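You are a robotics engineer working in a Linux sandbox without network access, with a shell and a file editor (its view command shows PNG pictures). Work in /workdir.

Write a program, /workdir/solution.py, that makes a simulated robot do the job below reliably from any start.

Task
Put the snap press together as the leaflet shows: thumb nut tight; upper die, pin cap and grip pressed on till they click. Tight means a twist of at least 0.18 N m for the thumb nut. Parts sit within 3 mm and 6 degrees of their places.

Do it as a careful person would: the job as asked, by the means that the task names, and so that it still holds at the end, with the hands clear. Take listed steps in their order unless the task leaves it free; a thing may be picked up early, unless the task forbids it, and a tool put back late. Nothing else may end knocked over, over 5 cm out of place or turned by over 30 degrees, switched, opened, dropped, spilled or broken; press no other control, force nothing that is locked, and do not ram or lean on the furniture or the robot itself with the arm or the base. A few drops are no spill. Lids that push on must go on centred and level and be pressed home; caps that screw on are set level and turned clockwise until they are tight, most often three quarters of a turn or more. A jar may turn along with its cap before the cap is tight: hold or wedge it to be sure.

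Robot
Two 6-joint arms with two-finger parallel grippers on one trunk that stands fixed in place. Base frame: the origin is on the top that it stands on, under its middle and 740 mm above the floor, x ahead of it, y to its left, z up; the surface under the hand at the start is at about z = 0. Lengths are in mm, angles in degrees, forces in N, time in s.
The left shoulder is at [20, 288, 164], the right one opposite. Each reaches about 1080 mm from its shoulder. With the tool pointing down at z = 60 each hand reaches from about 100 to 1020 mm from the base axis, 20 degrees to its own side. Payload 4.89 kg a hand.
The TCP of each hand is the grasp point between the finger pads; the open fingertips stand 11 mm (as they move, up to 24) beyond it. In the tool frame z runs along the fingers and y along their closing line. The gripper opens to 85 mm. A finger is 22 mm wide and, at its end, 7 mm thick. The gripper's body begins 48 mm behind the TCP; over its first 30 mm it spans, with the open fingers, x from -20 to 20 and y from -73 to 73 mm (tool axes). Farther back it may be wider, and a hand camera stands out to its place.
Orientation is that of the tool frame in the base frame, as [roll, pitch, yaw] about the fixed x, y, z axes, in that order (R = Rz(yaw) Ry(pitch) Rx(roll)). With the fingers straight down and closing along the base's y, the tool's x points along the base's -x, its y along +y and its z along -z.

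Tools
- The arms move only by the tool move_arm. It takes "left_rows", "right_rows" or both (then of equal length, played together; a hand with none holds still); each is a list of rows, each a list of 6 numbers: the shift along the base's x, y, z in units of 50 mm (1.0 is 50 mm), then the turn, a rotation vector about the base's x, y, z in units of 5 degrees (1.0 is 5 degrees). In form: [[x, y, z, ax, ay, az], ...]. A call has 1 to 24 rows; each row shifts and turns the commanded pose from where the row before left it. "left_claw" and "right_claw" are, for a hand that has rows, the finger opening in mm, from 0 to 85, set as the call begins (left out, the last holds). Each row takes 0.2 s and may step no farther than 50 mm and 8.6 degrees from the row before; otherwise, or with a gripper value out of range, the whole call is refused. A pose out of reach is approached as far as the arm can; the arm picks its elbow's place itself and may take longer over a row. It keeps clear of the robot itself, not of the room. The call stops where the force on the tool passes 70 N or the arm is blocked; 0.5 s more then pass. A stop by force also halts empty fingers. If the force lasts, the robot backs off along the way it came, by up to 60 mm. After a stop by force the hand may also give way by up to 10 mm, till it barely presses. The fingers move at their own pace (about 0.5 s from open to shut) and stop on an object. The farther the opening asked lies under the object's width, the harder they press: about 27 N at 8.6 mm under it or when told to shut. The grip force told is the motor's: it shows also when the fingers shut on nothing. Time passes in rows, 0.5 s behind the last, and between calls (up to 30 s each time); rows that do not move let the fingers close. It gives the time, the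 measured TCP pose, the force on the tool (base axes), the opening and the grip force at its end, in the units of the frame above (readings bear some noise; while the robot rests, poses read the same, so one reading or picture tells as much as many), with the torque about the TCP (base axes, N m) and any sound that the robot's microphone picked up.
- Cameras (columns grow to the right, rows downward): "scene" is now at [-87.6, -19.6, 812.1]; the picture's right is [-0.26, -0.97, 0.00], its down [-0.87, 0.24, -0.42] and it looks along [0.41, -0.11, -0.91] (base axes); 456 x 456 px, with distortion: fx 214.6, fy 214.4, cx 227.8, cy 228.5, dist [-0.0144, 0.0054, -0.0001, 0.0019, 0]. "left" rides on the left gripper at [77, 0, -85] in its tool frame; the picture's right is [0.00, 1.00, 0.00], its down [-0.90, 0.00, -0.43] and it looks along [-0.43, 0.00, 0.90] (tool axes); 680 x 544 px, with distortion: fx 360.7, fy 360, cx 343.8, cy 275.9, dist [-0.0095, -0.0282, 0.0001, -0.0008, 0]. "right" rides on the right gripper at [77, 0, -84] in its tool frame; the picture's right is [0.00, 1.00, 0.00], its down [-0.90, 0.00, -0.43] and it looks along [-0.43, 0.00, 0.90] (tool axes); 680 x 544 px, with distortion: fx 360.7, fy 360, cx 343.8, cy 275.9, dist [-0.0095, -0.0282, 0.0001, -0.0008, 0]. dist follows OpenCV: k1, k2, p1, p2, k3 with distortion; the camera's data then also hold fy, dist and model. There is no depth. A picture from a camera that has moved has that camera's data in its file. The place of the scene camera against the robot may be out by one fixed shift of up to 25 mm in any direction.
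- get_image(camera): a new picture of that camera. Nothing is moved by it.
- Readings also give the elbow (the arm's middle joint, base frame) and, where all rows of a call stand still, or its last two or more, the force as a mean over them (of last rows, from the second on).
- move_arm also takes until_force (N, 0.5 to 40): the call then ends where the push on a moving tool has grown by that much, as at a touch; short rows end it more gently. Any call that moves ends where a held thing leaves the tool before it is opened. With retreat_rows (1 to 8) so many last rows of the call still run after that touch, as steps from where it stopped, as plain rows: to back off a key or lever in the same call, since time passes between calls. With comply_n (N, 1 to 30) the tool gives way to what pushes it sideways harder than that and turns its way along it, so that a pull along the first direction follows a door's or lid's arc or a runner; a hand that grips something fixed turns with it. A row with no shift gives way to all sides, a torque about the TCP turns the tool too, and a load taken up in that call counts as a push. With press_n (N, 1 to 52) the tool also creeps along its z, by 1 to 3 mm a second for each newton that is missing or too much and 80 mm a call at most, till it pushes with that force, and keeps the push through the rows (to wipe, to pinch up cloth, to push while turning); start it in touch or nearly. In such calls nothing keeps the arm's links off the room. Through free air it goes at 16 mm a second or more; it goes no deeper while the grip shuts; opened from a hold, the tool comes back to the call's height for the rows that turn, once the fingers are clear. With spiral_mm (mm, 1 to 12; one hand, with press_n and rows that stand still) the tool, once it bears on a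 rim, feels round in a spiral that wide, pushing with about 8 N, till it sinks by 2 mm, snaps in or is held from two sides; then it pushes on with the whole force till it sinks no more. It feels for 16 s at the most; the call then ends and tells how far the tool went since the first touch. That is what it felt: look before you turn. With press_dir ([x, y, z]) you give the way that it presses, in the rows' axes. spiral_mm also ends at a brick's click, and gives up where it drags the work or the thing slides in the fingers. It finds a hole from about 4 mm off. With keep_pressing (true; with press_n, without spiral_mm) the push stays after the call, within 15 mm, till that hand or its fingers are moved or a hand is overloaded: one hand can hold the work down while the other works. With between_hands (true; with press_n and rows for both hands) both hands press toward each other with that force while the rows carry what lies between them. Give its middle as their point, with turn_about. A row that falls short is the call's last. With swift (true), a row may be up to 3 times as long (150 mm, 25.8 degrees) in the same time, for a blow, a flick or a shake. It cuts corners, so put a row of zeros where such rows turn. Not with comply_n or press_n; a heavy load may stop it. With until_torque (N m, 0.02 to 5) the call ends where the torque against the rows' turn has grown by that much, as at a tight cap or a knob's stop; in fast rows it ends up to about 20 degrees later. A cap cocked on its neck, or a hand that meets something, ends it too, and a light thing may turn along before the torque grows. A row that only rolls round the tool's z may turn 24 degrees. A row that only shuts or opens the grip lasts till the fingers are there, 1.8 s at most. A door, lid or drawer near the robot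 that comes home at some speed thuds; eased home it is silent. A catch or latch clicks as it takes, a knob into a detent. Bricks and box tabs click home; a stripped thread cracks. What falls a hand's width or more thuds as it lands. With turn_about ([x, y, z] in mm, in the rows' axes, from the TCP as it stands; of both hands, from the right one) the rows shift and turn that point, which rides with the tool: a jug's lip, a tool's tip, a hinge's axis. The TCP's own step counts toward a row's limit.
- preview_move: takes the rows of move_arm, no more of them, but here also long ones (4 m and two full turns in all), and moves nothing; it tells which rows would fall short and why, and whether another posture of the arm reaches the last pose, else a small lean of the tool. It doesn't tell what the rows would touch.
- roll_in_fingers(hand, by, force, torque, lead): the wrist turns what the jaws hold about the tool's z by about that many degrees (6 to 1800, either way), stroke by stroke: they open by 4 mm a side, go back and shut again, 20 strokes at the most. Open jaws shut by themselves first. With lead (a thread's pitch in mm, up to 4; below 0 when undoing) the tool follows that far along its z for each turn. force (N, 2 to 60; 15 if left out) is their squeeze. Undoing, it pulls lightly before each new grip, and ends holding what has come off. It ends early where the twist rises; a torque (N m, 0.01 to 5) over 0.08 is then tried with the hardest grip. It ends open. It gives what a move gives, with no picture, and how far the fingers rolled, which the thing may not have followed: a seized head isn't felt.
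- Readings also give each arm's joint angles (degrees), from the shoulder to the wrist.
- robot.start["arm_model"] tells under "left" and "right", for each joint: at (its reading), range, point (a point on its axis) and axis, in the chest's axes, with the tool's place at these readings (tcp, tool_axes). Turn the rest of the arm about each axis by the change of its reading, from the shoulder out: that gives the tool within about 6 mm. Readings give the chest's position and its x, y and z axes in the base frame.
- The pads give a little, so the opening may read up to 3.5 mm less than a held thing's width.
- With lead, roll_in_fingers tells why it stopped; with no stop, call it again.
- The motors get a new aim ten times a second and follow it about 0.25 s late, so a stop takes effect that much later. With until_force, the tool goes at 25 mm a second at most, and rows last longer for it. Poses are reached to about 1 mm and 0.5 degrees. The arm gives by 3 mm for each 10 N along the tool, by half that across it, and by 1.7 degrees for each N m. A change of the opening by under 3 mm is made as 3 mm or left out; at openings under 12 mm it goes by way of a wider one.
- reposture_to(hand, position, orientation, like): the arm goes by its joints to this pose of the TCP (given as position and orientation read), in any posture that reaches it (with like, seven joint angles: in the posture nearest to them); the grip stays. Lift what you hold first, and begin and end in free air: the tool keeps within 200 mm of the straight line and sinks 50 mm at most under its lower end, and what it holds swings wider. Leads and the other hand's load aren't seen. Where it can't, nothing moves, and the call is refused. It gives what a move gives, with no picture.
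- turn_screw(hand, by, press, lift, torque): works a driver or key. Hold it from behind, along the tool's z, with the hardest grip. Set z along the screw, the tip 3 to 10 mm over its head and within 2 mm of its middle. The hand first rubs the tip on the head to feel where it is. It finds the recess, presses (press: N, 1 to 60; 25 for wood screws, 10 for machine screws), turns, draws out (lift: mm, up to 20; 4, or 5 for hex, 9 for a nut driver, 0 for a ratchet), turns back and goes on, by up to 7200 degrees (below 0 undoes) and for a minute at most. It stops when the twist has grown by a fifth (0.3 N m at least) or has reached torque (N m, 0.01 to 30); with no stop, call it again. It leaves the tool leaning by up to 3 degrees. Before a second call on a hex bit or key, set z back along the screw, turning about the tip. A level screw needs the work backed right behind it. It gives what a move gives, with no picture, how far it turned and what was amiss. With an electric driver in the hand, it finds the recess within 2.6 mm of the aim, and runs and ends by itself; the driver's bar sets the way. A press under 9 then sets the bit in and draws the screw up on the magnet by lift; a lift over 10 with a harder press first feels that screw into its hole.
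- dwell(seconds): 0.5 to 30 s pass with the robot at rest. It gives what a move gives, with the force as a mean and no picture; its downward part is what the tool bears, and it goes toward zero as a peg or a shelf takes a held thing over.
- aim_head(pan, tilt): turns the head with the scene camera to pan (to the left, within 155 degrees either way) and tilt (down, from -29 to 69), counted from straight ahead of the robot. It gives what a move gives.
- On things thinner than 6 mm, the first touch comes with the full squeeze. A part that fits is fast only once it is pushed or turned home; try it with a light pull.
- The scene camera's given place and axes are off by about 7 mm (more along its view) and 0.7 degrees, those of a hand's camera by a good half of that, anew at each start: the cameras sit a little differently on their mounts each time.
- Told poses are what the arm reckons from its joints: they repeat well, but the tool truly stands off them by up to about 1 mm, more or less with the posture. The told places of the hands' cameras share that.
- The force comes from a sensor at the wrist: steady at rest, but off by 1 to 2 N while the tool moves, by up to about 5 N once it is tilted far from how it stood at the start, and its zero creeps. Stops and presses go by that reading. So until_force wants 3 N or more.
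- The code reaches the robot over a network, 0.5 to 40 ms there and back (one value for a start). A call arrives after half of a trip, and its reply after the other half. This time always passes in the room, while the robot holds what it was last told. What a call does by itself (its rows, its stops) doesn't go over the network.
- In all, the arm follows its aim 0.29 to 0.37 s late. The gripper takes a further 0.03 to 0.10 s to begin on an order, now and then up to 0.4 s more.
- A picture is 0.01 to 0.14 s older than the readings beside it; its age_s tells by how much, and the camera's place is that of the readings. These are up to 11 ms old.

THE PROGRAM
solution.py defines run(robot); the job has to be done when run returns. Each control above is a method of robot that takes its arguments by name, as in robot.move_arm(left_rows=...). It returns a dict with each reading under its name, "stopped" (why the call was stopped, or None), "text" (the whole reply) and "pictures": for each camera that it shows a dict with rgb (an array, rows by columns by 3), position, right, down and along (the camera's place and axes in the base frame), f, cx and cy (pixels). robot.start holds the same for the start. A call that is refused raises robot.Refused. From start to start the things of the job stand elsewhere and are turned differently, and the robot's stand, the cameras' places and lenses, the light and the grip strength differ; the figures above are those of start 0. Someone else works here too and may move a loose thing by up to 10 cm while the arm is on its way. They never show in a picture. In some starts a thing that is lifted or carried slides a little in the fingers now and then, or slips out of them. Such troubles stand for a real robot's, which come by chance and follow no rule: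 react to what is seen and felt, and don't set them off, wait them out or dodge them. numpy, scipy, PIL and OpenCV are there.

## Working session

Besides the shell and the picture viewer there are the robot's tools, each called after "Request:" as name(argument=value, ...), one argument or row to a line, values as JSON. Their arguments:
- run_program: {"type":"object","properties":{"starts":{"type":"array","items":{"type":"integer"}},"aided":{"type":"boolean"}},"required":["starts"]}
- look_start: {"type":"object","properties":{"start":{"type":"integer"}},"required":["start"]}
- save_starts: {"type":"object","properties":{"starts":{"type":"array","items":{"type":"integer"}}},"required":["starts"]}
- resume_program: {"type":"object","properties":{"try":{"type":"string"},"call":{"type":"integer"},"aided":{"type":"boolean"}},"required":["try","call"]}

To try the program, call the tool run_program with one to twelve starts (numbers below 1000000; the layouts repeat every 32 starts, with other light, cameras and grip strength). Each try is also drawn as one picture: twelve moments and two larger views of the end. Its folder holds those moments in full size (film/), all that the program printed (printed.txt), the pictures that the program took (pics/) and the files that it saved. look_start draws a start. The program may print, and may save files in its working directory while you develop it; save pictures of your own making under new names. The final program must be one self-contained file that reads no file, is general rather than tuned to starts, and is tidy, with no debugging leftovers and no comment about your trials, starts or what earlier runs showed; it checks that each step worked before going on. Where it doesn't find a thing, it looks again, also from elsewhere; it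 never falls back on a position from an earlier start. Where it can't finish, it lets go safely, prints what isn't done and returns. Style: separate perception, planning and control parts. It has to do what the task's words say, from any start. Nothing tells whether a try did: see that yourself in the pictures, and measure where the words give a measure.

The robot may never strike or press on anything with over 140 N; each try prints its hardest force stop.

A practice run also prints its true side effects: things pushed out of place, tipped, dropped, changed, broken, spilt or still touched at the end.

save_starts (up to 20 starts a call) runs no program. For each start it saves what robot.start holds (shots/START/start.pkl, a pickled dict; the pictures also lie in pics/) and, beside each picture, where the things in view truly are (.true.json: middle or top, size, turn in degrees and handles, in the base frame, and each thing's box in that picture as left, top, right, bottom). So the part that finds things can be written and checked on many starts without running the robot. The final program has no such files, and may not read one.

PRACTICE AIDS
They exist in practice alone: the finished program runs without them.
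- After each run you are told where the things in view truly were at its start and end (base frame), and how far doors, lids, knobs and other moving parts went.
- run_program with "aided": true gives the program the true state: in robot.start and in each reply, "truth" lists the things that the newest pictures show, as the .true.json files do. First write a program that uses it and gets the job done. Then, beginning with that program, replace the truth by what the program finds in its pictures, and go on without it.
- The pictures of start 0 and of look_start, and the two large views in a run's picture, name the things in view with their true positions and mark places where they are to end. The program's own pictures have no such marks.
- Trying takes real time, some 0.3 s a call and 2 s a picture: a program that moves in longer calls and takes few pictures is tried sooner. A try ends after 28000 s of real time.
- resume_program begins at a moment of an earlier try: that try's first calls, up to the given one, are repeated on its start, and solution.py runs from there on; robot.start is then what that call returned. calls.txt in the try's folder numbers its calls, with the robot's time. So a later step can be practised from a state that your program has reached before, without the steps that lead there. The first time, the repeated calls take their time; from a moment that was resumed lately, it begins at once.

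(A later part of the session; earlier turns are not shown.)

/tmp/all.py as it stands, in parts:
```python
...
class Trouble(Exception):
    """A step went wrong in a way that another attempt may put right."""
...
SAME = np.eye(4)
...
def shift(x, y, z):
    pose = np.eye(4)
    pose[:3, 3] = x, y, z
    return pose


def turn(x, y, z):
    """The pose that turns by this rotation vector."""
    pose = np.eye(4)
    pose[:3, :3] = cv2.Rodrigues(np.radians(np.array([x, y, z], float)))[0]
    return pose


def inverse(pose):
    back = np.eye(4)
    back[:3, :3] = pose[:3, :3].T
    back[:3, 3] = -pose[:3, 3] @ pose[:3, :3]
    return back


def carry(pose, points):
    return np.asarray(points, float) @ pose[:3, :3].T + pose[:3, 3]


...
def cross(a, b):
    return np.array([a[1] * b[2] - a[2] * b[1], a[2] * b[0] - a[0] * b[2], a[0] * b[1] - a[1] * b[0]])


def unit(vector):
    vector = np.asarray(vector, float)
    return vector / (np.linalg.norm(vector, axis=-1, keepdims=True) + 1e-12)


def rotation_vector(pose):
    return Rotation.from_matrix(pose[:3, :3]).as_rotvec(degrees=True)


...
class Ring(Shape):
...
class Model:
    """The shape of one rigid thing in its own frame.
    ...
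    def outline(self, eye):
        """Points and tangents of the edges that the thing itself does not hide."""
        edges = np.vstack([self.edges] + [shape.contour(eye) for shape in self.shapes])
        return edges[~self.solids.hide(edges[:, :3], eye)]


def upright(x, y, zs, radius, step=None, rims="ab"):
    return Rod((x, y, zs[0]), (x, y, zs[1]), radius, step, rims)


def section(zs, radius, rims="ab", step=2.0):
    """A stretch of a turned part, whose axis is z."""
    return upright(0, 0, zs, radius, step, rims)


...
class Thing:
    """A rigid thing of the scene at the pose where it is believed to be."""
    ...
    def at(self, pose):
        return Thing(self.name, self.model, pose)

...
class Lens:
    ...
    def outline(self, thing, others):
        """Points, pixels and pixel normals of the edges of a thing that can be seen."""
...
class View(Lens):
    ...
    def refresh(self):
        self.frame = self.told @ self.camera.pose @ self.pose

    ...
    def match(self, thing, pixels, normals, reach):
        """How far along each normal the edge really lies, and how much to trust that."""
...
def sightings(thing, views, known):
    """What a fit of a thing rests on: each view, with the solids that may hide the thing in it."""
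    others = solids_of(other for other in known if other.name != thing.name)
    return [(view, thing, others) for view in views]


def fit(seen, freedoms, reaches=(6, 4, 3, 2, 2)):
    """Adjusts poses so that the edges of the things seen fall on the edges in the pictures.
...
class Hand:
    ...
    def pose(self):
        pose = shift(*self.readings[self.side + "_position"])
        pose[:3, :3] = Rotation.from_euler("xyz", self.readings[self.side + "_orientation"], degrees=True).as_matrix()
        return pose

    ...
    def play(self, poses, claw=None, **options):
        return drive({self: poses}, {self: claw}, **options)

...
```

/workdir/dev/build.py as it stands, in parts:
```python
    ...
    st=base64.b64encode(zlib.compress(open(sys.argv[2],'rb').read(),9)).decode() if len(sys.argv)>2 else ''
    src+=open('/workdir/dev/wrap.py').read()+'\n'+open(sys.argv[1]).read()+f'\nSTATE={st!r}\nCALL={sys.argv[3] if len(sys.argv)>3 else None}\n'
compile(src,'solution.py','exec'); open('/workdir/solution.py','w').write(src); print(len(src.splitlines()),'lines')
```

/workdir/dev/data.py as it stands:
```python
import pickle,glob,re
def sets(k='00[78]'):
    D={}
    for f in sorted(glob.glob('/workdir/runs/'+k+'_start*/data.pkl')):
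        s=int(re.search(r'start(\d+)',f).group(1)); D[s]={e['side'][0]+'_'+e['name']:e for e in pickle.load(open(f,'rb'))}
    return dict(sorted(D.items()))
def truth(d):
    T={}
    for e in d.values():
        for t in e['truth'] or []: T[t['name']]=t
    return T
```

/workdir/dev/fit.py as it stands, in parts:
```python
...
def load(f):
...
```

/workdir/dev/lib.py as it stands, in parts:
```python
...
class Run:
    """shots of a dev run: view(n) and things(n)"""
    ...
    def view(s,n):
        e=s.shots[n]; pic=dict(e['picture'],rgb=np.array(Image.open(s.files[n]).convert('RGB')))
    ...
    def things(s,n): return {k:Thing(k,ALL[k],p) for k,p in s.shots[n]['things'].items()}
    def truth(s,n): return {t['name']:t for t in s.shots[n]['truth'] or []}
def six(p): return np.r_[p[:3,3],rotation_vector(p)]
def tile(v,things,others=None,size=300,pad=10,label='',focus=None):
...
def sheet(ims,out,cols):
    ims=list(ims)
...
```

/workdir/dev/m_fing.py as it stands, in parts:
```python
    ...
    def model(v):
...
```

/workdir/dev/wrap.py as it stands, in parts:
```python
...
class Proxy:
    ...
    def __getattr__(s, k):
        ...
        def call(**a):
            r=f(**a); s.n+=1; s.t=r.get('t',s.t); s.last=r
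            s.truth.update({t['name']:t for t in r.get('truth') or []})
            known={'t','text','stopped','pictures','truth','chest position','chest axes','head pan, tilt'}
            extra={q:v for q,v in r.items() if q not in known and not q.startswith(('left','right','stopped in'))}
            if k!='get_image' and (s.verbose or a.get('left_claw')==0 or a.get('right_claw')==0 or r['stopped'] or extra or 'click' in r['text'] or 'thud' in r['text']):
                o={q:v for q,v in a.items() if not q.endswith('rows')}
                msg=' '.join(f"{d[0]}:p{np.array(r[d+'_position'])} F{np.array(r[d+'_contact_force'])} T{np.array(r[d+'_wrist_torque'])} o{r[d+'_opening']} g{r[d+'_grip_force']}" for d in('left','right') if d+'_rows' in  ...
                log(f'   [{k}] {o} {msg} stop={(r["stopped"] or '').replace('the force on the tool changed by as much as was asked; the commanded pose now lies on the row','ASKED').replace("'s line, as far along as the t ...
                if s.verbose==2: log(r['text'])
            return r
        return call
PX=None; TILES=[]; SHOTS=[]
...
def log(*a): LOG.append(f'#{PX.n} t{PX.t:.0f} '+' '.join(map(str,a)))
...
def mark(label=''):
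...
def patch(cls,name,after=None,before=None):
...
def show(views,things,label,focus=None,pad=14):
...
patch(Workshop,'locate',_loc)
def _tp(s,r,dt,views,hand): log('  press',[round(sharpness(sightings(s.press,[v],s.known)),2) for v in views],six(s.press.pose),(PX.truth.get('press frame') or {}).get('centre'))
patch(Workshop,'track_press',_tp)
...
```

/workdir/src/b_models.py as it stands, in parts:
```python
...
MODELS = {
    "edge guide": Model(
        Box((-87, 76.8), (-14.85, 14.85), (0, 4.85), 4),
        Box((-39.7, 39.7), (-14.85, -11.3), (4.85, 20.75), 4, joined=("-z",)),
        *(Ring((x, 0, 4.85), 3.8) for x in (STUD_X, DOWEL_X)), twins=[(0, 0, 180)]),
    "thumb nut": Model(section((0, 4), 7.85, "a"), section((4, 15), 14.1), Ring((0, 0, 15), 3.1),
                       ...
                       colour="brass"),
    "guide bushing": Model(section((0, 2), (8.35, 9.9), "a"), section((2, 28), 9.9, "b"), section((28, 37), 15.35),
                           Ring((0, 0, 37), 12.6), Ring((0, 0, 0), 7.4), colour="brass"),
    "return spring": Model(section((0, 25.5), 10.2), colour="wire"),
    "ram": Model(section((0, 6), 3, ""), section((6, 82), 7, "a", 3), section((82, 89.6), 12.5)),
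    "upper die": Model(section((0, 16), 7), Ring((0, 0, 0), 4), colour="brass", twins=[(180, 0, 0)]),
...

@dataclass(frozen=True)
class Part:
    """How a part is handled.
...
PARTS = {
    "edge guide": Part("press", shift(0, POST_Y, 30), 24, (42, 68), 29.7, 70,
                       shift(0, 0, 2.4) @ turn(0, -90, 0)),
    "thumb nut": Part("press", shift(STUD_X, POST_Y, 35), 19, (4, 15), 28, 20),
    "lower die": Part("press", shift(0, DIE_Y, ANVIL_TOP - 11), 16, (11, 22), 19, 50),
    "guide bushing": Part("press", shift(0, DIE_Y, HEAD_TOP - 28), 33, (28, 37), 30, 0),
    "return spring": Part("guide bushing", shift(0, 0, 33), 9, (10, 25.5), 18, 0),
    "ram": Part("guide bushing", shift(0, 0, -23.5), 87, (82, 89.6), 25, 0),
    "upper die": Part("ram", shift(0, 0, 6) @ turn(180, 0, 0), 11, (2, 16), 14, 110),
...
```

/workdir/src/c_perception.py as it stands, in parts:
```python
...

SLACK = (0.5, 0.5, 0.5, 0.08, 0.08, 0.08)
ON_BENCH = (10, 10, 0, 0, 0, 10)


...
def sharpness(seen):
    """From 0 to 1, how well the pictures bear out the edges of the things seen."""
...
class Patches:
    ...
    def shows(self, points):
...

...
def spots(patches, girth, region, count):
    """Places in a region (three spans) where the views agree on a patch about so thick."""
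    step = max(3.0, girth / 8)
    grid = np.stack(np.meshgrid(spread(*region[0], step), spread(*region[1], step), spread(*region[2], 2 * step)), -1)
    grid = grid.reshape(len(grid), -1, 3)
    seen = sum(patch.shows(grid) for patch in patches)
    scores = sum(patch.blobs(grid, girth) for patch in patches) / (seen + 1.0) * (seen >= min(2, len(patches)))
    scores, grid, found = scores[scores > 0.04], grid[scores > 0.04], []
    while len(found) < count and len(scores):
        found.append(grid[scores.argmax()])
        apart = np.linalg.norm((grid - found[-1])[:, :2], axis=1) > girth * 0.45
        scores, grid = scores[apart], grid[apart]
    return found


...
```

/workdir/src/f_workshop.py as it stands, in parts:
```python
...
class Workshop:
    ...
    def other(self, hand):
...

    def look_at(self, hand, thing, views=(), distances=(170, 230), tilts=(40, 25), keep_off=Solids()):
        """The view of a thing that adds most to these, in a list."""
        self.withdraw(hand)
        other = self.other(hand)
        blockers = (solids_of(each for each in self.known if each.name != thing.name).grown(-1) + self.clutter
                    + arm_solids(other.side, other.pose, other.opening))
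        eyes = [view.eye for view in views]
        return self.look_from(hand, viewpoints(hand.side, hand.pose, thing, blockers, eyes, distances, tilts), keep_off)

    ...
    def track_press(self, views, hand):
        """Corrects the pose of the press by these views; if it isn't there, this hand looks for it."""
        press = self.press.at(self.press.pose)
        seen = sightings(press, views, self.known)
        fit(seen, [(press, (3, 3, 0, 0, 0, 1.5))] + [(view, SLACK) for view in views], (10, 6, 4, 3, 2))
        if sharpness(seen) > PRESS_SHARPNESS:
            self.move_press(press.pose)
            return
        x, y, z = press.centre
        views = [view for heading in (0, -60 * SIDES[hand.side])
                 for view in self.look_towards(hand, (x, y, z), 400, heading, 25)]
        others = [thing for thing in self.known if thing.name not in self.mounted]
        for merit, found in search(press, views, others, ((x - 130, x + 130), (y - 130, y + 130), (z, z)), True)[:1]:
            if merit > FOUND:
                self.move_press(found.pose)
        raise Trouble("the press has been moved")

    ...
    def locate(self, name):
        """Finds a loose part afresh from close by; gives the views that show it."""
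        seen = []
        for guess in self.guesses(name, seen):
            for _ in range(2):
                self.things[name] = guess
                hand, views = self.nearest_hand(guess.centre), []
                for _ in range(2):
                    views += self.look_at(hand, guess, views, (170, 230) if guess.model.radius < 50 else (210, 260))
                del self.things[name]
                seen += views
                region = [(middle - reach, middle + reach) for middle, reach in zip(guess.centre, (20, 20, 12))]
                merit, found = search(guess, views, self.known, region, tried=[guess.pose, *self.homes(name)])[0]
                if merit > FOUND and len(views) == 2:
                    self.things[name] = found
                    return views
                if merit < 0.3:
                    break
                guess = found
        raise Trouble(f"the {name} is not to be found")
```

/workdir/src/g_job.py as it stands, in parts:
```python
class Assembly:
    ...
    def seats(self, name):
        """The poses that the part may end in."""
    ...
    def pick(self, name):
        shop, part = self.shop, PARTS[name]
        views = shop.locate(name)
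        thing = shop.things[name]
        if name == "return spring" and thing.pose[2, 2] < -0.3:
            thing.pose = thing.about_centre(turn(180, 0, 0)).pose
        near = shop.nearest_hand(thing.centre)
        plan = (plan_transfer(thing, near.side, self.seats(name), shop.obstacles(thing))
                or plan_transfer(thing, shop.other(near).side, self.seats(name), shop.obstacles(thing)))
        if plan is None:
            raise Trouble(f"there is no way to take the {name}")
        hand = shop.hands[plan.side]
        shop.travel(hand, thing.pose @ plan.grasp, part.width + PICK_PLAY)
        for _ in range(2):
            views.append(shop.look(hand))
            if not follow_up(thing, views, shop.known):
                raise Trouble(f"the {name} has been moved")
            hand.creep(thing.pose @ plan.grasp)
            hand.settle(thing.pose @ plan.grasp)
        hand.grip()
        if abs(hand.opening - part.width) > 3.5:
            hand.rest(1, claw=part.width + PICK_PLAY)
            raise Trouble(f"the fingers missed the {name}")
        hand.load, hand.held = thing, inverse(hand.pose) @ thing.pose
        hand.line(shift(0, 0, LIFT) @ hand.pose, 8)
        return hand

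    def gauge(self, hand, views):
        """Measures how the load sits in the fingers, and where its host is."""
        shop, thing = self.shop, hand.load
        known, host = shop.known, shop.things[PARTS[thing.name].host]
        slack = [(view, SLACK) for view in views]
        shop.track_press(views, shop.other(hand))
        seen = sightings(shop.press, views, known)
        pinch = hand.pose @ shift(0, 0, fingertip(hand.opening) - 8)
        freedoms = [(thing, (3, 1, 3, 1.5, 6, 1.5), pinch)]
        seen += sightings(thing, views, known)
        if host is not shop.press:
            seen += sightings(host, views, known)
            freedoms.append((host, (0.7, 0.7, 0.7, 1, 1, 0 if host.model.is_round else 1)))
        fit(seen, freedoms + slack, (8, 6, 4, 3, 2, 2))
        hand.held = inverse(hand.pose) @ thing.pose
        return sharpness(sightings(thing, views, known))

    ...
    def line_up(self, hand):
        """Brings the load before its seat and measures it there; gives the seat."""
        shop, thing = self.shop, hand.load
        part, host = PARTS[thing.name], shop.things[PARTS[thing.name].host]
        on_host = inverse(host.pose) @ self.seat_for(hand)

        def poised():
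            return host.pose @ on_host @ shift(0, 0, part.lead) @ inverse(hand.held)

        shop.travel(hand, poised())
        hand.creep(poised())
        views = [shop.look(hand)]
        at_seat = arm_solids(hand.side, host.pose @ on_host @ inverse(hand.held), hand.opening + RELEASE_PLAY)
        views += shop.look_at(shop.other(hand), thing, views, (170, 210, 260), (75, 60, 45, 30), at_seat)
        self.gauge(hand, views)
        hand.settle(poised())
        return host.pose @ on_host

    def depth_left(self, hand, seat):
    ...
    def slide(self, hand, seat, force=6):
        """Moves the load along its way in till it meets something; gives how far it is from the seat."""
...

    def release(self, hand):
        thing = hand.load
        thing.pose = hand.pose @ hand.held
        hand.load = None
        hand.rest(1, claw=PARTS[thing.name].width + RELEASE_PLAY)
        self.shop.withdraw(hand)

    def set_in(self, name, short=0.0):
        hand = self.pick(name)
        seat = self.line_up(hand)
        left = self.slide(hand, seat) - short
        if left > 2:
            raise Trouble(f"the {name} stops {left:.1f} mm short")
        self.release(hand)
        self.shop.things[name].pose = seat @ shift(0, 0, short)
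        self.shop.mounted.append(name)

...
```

```bash
cd /workdir && cat > /tmp/t22.py <<'E'
exec(open('/workdir/dev/lib.py').read())
R=Run('024_start5'); print([(n,e['side']) for n,e in R.shots.items()])
ims=[]
for n in (394,418,421,428,431):
    if n not in R.shots: continue
    v=R.view(n); T=R.things(n); tr=R.truth(n); print(n,[(k,tr[k]['centre'],tr[k]['tilt']) for k in('ram','return spring') if k in tr])
    ims.append(tile(v,[T[k] for k in('return spring','guide bushing')],size=450,focus=T['return spring'],pad=45,label=str(n)))
sheet(ims,'/tmp/a.png',4)
E
OMP_NUM_THREADS=1 python3 /tmp/t22.py
```

```text
[(291, 'left'), (294, 'left'), (298, 'left'), (304, 'left'), (315, 'left'), (319, 'right'), (326, 'left'), (330, 'left'), (334, 'left'), (337, 'left'), (343, 'left'), (351, 'left'), (355, 'right'), (363, 'left'), (366, 'left'), (370, 'left'), (373, 'left'), (376, 'left'), (384, 'left'), (387, 'right'), (394, 'left'), (397, 'left'), (401, 'left'), (404, 'left'), (410, 'left'), (418, 'left'), (421, 'right'), (428, 'right'), (431, 'right'), (436, 'right'), (439, 'right'), (442, 'right')]
394 [('ram', [383.0, 314.0, 53.0], 180), ('return spring', [330.0, -4.0, 147.0], 0)]
418 [('ram', [331.0, -3.0, 212.0], 179), ('return spring', [330.0, -4.0, 147.0], 0)]
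421 [('ram', [331.0, -3.0, 212.0], 179), ('return spring', [330.0, -4.0, 147.0], 0)]
428 [('ram', [332.0, -6.0, 199.0], 179), ('return spring', [330.0, -5.0, 147.0], 0)]
431 [('ram', [332.0, -6.0, 199.0], 179), ('return spring', [330.0, -5.0, 147.0], 0)]
```

View /tmp/a.png

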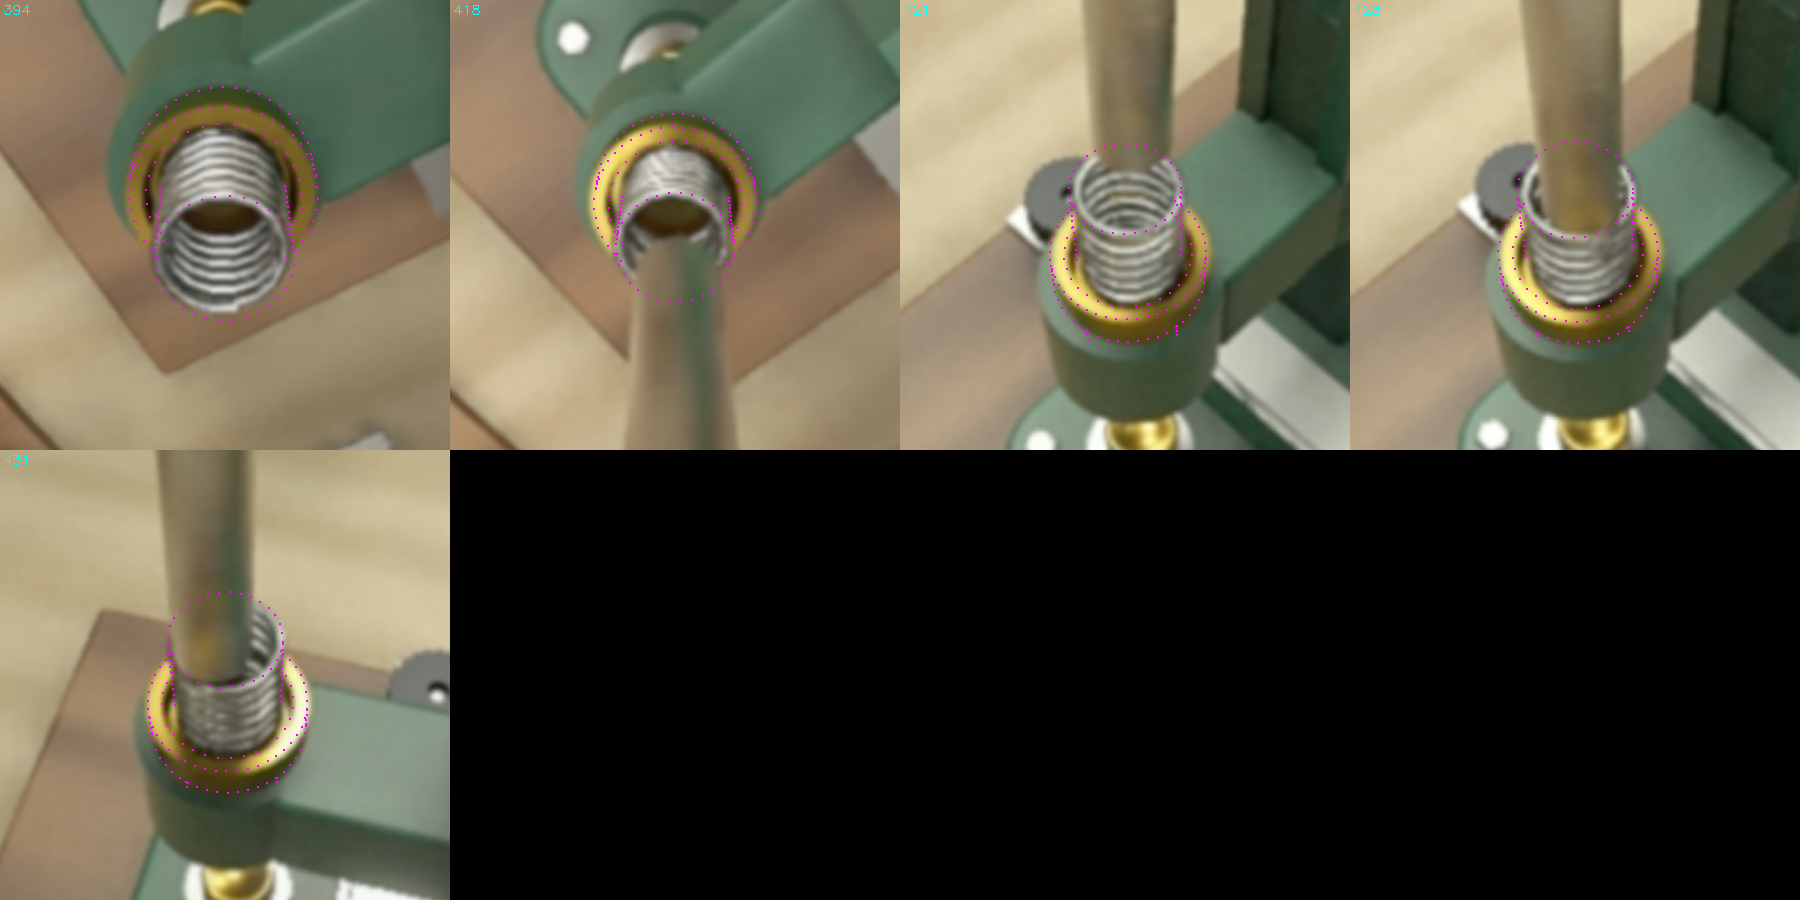

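```bash
cd /workdir && cat > /tmp/t22.py <<'E'
exec(open('/workdir/dev/lib.py').read())
R=Run('024_start5')
ims=[]
T=R.things(428); hp=R.shots[428]['hands']['left'][0]; held=inverse(hp)@T['ram'].pose; print(six(held@shift(0,0,86)@turn(180,0,0)),six(held))
for n in (418,421,428,431):
    v=R.view(n); ram=T['ram'].at(R.shots[n]['hands']['left'][0]@held)
    ims.append(tile(v,[ram],T['return spring'].solids,size=450,focus=ram,pad=5,label=str(n)))
for n in (397,401,404,410):
    v=R.view(n); ram=T['ram'].at(shift(383,314,8))
    ims.append(tile(v,[ram],T['small board'].solids,size=450,focus=ram,pad=5,label=str(n)))
sheet(ims,'/tmp/a.png',4)
E
OMP_NUM_THREADS=1 python3 /tmp/t22.py
```

```text
[   1.03    0.86   17.47   -1.94    0.27 -179.99] [   2.89    0.6   103.45    0.01 -178.76   -0.27]
```

View /tmp/a.png

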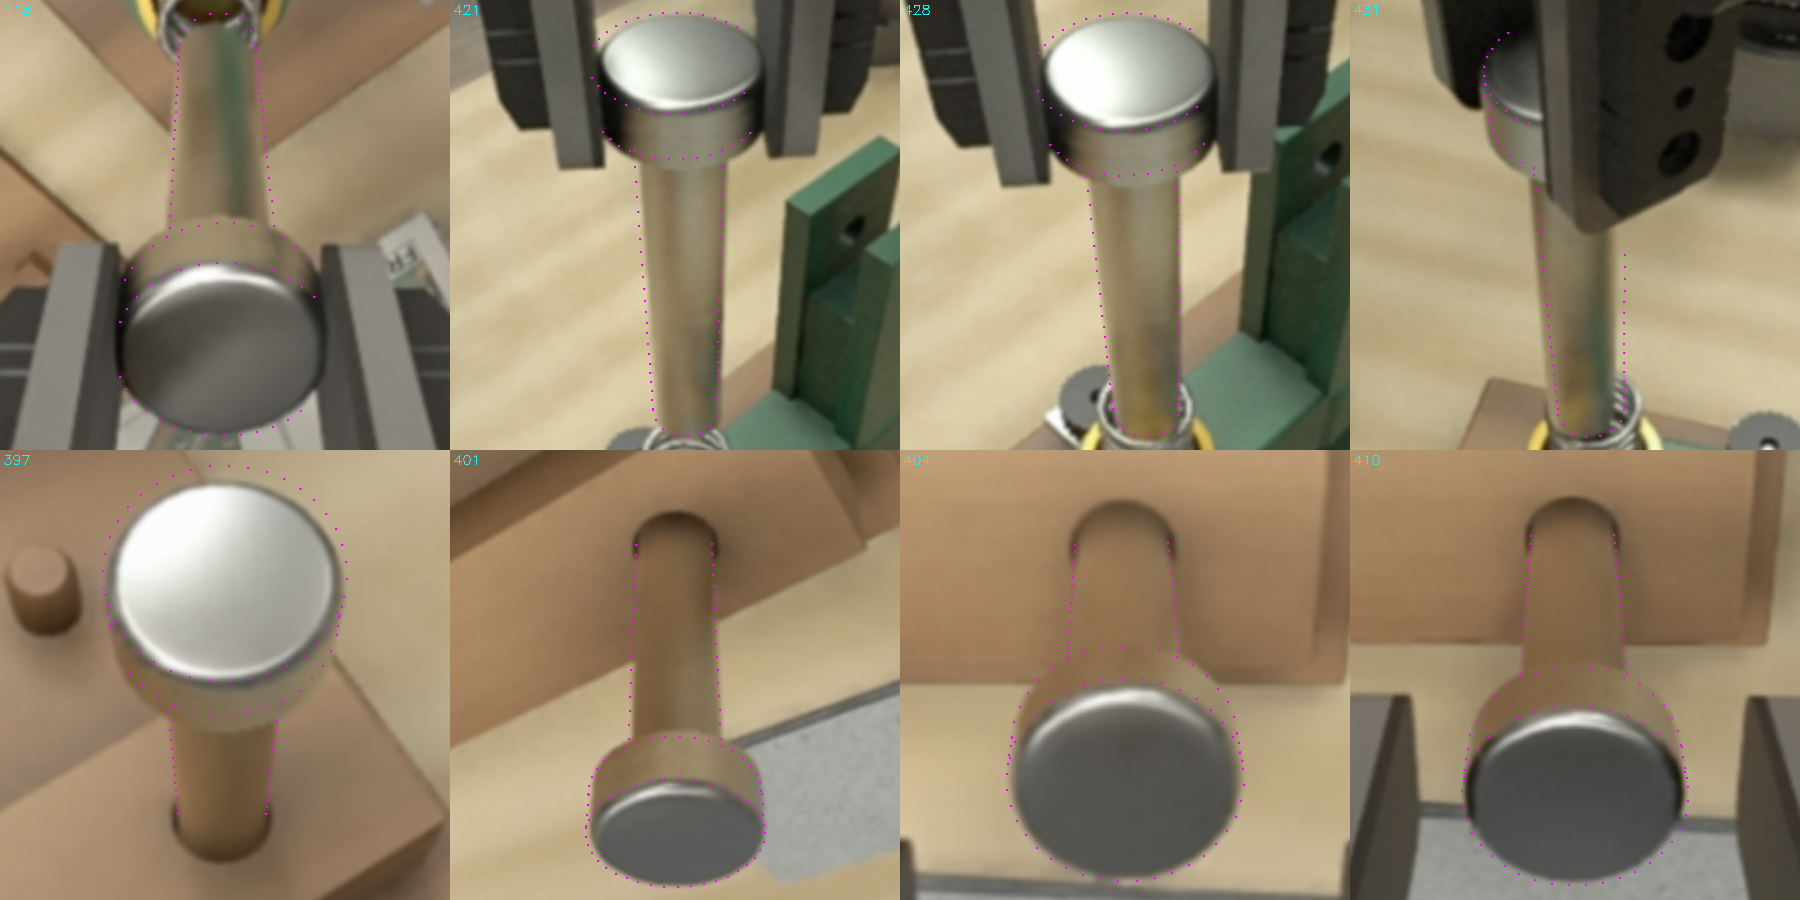

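```bash
cd /workdir && cat >> dev/lib.py <<'E'
def tune(build,params,name,pose,V,known,free=(2,2,0,0,0,0),steps=(.6,.3,.15),rounds=2):
    """coordinate search of model dims on mean fit residual"""
    def score(p):
        t=Thing(name,build(*p),pose)
        for v in V: v.pose=SAME; v.refresh()
        seen=sightings(t,V,known); fit(seen,[(t,free)]+[(v,(.3,.3,.3,.05,.05,.05)) for v in V],(3,2,2))
        tot=n=0
        for v,_,o in seen:
            _,px,nr=v.outline(t,o)
            if len(px)>3:
                off,q=v.match(t,px,nr,2.5); tot+=(q*np.exp(-(off/.7)**2)).sum(); n+=len(px)
        return tot/n,t
    p=list(params); best,t=score(p)
    for st in steps:
        for k in list(range(len(p)))*rounds:
            for sg in(1,-1):
                q=list(p); q[k]+=sg*st; s,u=score(q)
                if s>best: best,p,t=s,q,u; break
    print(name,np.round(p,2),round(best,3),six(t.pose)); return t
E
cat > /tmp/t22.py <<'E'
exec(open('/workdir/dev/lib.py').read())
R=Run('024_start5'); R1=Run('021_start5')
V=[R.view(n) for n in (397,401,404,410)]+[R1.view(n) for n in(327,331,334,340)]
T=R.things(397)
t=tune(lambda r,a,b,R,R2,c:Model(section((0, 6), 3, ""), section((6, a), r, "a", 3), section((a, b), R,"a"),section((b,c),(R,R2),"b")),(7,81,87.5,12.5,11.8,88.8),'ram',shift(383,314,8),V,T.values())
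sheet([tile(v,[t],T['small board'].solids,size=300) for v in V[:6]],'/tmp/a.png',6)
V=[R.view(n) for n in (366,370,373,376)]+[R1.view(n) for n in(293,297,300,306)]
t=tune(lambda r,a,b:Model(section((a,b),r),colour='wire'),(10.2,0,25.5),'return spring',shift(301,205,8),V,R.things(366).values())
V=[R.view(n) for n in (330,334,337,343)]+[R1.view(n) for n in(263,267,270,276)]
t=tune(lambda r,a,b,R,R2:Model(section((0, 2), (8.35, 9.9), "a"), section((2, a), r, "b"), section((a, b), R),Ring((0, 0, b), R2),colour='brass'),(9.9,28,37,15.35,12.6),'guide bushing',shift(257,258,8),V,R.things(330).values())
E
OMP_NUM_THREADS=1 python3 /tmp/t22.py
```

```text
ram [ 6.85 79.5  87.8  12.35 12.25 88.5 ] 0.358 [383.6 313.8   8.    0.   -0.   -0. ]
return spring [10.2   1.05 25.35] 0.428 [301.25 204.84   8.    -0.     0.    -0.  ]
guide bushing [10.05 27.85 37.   15.35 12.6 ] 0.538 [257.12 257.67   8.     0.    -0.     0.  ]
```

View /tmp/a.png

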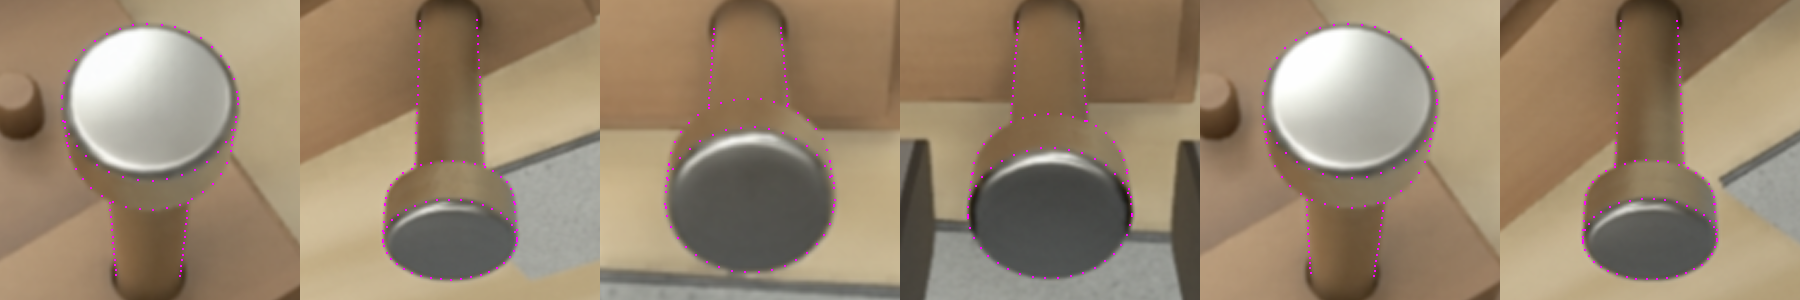

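```bash
cd /workdir && python3 - <<'E'
p='src/b_models.py'; s=open(p).read()
s=s.replace('Model(section((0, 6), 3, ""), section((6, 82), 7, "a", 3), section((82, 89.6), 12.5))','''Model(section((0, 6), 3, ""), section((6, 79.8), 6.9, "a", 3), section((79.8, 88.4), 12.35),
                 upright(0, 0, (88.4, 90), 8))''')
s=s.replace('shift(0, 0, -23.5), 87, (82, 89.6), 25','shift(0, 0, -22), 85, (80, 88), 25').replace('Part("guide bushing", shift(0, 0, 33), 9','Part("guide bushing", shift(0, 0, 32), 10').replace('section((0, 25.5), 10.2)','section((0.8, 25.4), 10.2)').replace("(10, 25.5), 18, 0","(10, 25.4), 20.5, 0").replace('33, (28, 37), 30, 0','33, (28, 37), 30.5, 0').replace('section((2, 28), 9.9, "b")','section((2, 28), 10, "b")').replace("(8.35, 9.9)","(8.35, 10)")
open(p,'w').write(s)

p='src/c_perception.py'; s=open(p).read()
s=s.replace('''SLACK = (0.5, 0.5, 0.5, 0.08, 0.08, 0.08)
''','''SLACK = (0.5, 0.5, 0.5, 0.08, 0.08, 0.08)
BETWEEN_ARMS = (1, 1, 1, 0.12, 0.12, 0.12)
''')
s=s.replace('''    seen = sum(patch.shows(grid) for patch in patches)
''','''    seen = sum((patch.shows(grid) for patch in patches), np.zeros(grid.shape[:2]))
''')
open(p,'w').write(s)

p='src/f_workshop.py'; s=open(p).read()
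s=s.replace('''        """Corrects the pose of the press by these views; if it isn't there, this hand looks for it."""
        press = self.press.at(self.press.pose)
        seen = sightings(press, views, self.known)
        fit(seen, [(press, (3, 3, 0, 0, 0, 1.5))] + [(view, SLACK) for view in views], (10, 6, 4, 3, 2))
''','''        """Corrects the pose of the press as the arm of the first view reckons; if it is gone, this hand seeks it."""
        press = self.press.at(shift(*self.press.pose[:2, 3], 0) @ turn(0, 0, rotation_vector(self.press.pose)[2]))
        seen = sightings(press, views, self.known)
        fit(seen, [(press, (3, 3, 0.7, 0.1, 0.1, 1.5))] + [(view, BETWEEN_ARMS) for view in views[1:]],
            (10, 6, 4, 3, 2))
''')
s=s.replace("def look_at(self, hand, thing, views=(), distances","def look_at(self, hand, thing, eyes=(), distances").replace('"""The view of a thing that adds most to these, in a list."""','"""The view of a thing that adds most to those from these places, in a list."""').replace("        eyes = [view.eye for view in views]\n","")
s=s.replace('''                    views += self.look_at(hand, guess, views, (170, 230) if guess.model.radius < 50 else (210, 260))''','''                    views += self.look_at(hand, guess, [view.eye for view in views],
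                                          (170, 230) if guess.model.radius < 50 else (210, 260))''')
open(p,'w').write(s)

p='src/d_planning.py'; s=open(p).read()
s=s.replace('''@dataclass
class Transfer''','''def as_gripped(name, held):
    """The pose of a part in the tool frame, once the pads have squared and centred it."""
    handle = held @ PARTS[name].handle
    middle = carry(handle, (0, 0, np.clip(carry(inverse(handle), (0, 0, 17))[2], *PARTS[name].span)))
    across = handle[:3, 1] * np.sign(handle[1, 1])
    if MODELS[name].is_round:
        across = unit(np.array([0, 1, 0]) - handle[1, 2] * handle[:3, 2])
    squared = turn(*np.degrees(cross(across, (0, 1, 0))))
    return shift(middle[0], 0, middle[2]) @ squared @ shift(*-middle) @ held


@dataclass
class Transfer''')
open(p,'w').write(s)

p='src/g_job.py'; s=open(p).read()
s=s.replace("hand.load, hand.held = thing, inverse(hand.pose) @ thing.pose","hand.load, hand.held = thing, as_gripped(name, inverse(hand.pose) @ thing.pose)")
s=s.replace('''        slack = [(view, SLACK) for view in views]
        shop.track''','''        slack = [(view, BETWEEN_ARMS) for view in views[1:]]
        shop.track''').replace("(3, 1, 3, 1.5, 6, 1.5), pinch","(3, 0.25, 3, 0.5, 6, 0.5), pinch")
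s=s.replace('''        views += shop.look_at(shop.other(hand), thing, views, (170''','''        lengthwise = [thing.centre + hand.pose[:3, :3] @ way for way in ((1, 0, 0), (1, 0, 1), (0, 0, 1), (1, 0, -1))]
        views += shop.look_at(shop.other(hand), thing, lengthwise, (170''')
s=s.replace('''        left = self.slide(hand, seat) - short
        if left > 2:
            raise Trouble(f"the {name} stops {left:.1f} mm short")
''','''        self.insert(hand, seat @ shift(0, 0, short))
''')
s=s.replace('''    def release(self''','''    def insert(self, hand, seat):
        """Slides the load to its seat; where it catches, it feels round for the way in."""
        for _ in range(4):
            caught = self.slide(hand, seat)
            if caught < 1.6:
                return
            hand.play([hand.aim] * 2, press_n=8, press_dir=(-seat[:3, 2]).tolist(), spiral_mm=3)
            aside = inverse(seat) @ hand.pose @ hand.held
            if aside[2, 3] > caught - 1.2:
                break
            seat = seat @ shift(*aside[:2, 3], 0)
        raise Trouble(f"the {hand.load.name} doesn't go in")

    def release(self''')
open(p,'w').write(s)
p='dev/wrap.py'; s=open(p).read()
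s=s.replace("or a.get('left_claw')==0 or a.get('right_claw')==0 or","or 'spiral_mm' in a or")
s=s.replace("log('  press',[round(sharpness(sightings(s.press,[v],s.known)),2)","log('  press',[round(float(sharpness(sightings(s.press,[v],s.known))),2)")
s=s.replace("                if s.verbose==2: log(r['text'])","                if s.verbose==2: log(r['text'])\n                elif 'spiral_mm' in a: log('   ',[l for l in r['text'].splitlines() if ':' not in l[:22] or 'spiral' in l or 'felt' in l])")
open(p,'w').write(s)
E
cat > dev/s/s7.py <<'E'
def script(job,shop):
    h=shop.hands['left']; h.held=as_gripped('ram',h.held@shift(0,0,1.5))
    seat=job.line_up(h); mark('lined')
    seat=seat@shift(1.5,0,0)
    job.insert(h,seat); log(job.depth_left(h,seat))
    mark('ram in')
    PX.verbose=1
    for f in (10,20,35):
        h.play([h.aim]*4,press_n=f); log('depth',job.depth_left(h,seat))
    PX.verbose=0
    job.release(h); shop.things['ram'].pose=job.seats('ram')[0]; shop.mounted.append('ram'); mark('ram done')
    v=shop.look_at(shop.hands['left'],shop.things['ram'],tilts=(70,60)); show(v,[shop.things['ram'],shop.press],'ram',pad=40)
    log(PX.truth['ram'],PX.truth['return spring'])
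E
python3 dev/build.py dev/s/s7.py runs/024_start5/state413.pkl
```

```text
2021 lines
```

Request:
resume_program(
  try="024_start5",
  call=413,
  aided=true,
)

```text
start 5: the program ran to its end; ended at 787 s after 20 calls; force stops 0; side effects: none; picture: runs/025_start5/film.png
truly, at the start (base frame, mm): lower die middle [388.0, 224.0, 31.0], turned 93.0 degrees; edge guide middle [357.0, -256.0, 29.0], turned 2.0 degrees; guide bushing middle [257.0, 258.0, 27.0], turned 147.0 degrees; return spring middle [301.0, 205.0, 21.0], turned 13.0 degrees; ram middle [383.0, 314.0, 53.0], turned 93.0 degrees; press lever middle [431.0, -233.0, 40.0], turned -88.0 degrees; pivot pin middle [275.0, -183.0, 34.0], turned 92.0 degrees; thumb nut middle [216.0, 399.0, 8.0], turned 38.0 degrees; upper die middle [268.0, 218.0, 16.0], turned 93.0 degrees; pin cap middle [313.0, -258.0, 15.0], turned 156.0 degrees; lever grip middle [316.0, -399.0, 12.0], turned 115.0 degrees; press leaflet middle [585.0, -240.0, 133.0], turned -90.0 degrees; small neck band middle [500.0, 347.0, 2.0], its own corners [[465.0, 268.0, 1.0], [531.0, 267.0, 1.0], [534.0, 268.0, 2.0], [468.0, 268.0, 3.0]], 56% lying open; lever board middle [357.0, -251.0, 15.0], turned -88.0 degrees; press frame middle [330.0, 30.0, 98.0], turned -90.0 degrees; small parts board middle [325.0, 266.0, 15.0], turned -87.0 degrees
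truly, at the end (base frame, mm): lower die middle [330.0, -5.0, 44.0], turned 50.0 degrees; edge guide middle [325.0, 36.0, 41.0], turned -90.0 degrees; guide bushing middle [330.0, -5.0, 121.0], turned 112.0 degrees; return spring middle [330.0, -5.0, 147.0], turned -16.0 degrees; ram middle [330.0, -4.0, 125.0], turned 50.0 degrees; press lever middle [432.0, -231.0, 40.0], turned -88.0 degrees; pivot pin middle [275.0, -183.0, 34.0], turned 93.0 degrees; thumb nut middle [260.0, 35.0, 42.0], turned -142.0 degrees; upper die middle [268.0, 218.0, 16.0], turned 93.0 degrees; pin cap middle [315.0, -257.0, 15.0], turned 157.0 degrees; lever grip middle [316.0, -399.0, 12.0], turned 115.0 degrees; press frame middle [330.0, 30.0, 98.0], turned -90.0 degrees; lever board middle [358.0, -249.0, 15.0], turned -87.0 degrees; small parts board middle [325.0, 266.0, 15.0], turned -87.0 degrees; press leaflet middle [585.0, -240.0, 133.0], turned -90.0 degrees; small neck band middle [500.0, 347.0, 2.0], its own corners [[465.0, 268.0, 1.0], [531.0, 267.0, 1.0], [534.0, 268.0, 2.0], [468.0, 268.0, 3.0]], 56% lying open
```

```bash
cd /workdir && cat runs/025*/log.txt | sed 's/np.float64//g' | cut -c1-430
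```

```text
#421 t762   press [0.61, 0.6] [330.21  29.75   0.06   0.02  -0.03  -0.04] [330.0, 30.0, 98.0]
#421 t762   gauge 0.56 views 2 d[ 0.73 -0.25 -0.47] r[ 0.24  0.06 -0.  ] slack [0. 0. 0.] [-1.43  0.27  0.06] ram c[330.63  -3.48 210.33] ax[0.01 0.   1.  ] err[ 0.63 -0.48  0.33] tilt 179 | host [  0.29 -34.67 101.85]
#422 t763 == state lined
#424 t772   slide left 0.42 F[-0.6  1.4  4.7]
#424 t772 0.4183344574373251
#424 t772 == state ram in
#425 t773    [move_arm] {'press_n': 10} l:p[330.9  -4.9 182.7] F[-1.   0.7  8.1] T[0.09 0.07 0.01] o24.8 g43.4 stop= 
#425 t773 depth 0.41807473028619313
#426 t775    [move_arm] {'press_n': 20} l:p[331.   -5.  182.6] F[-2.4  2.3 17.5] T[0.14 0.13 0.01] o24.8 g44.0 stop= 
#426 t775 depth 0.3163835749123649
#427 t776    [move_arm] {'press_n': 35} l:p[331.5  -5.5 176.8] F[-1.6  1.4 25.2] T[0.   0.01 0.01] o24.8 g44.1 stop= 
#427 t776 depth -5.487739156800629
#429 t780 == state ram done
#433 t787 {'name': 'ram', 'centre': [330.0, -4.0, 125.0], 'size': [25.0, 25.0, 90.0], 'yaw': 50.0, 'tilt': 180, 'foot_top_z': [80.0, 170.0]} {'name': 'return spring', 'centre': [330.0, -5.0, 147.0], 'size': [21.0, 20.0, 26.0], 'yaw': -16.0, 'tilt': 0, 'foot_top_z': [134.0, 160.0]}
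#433 t787 end
```

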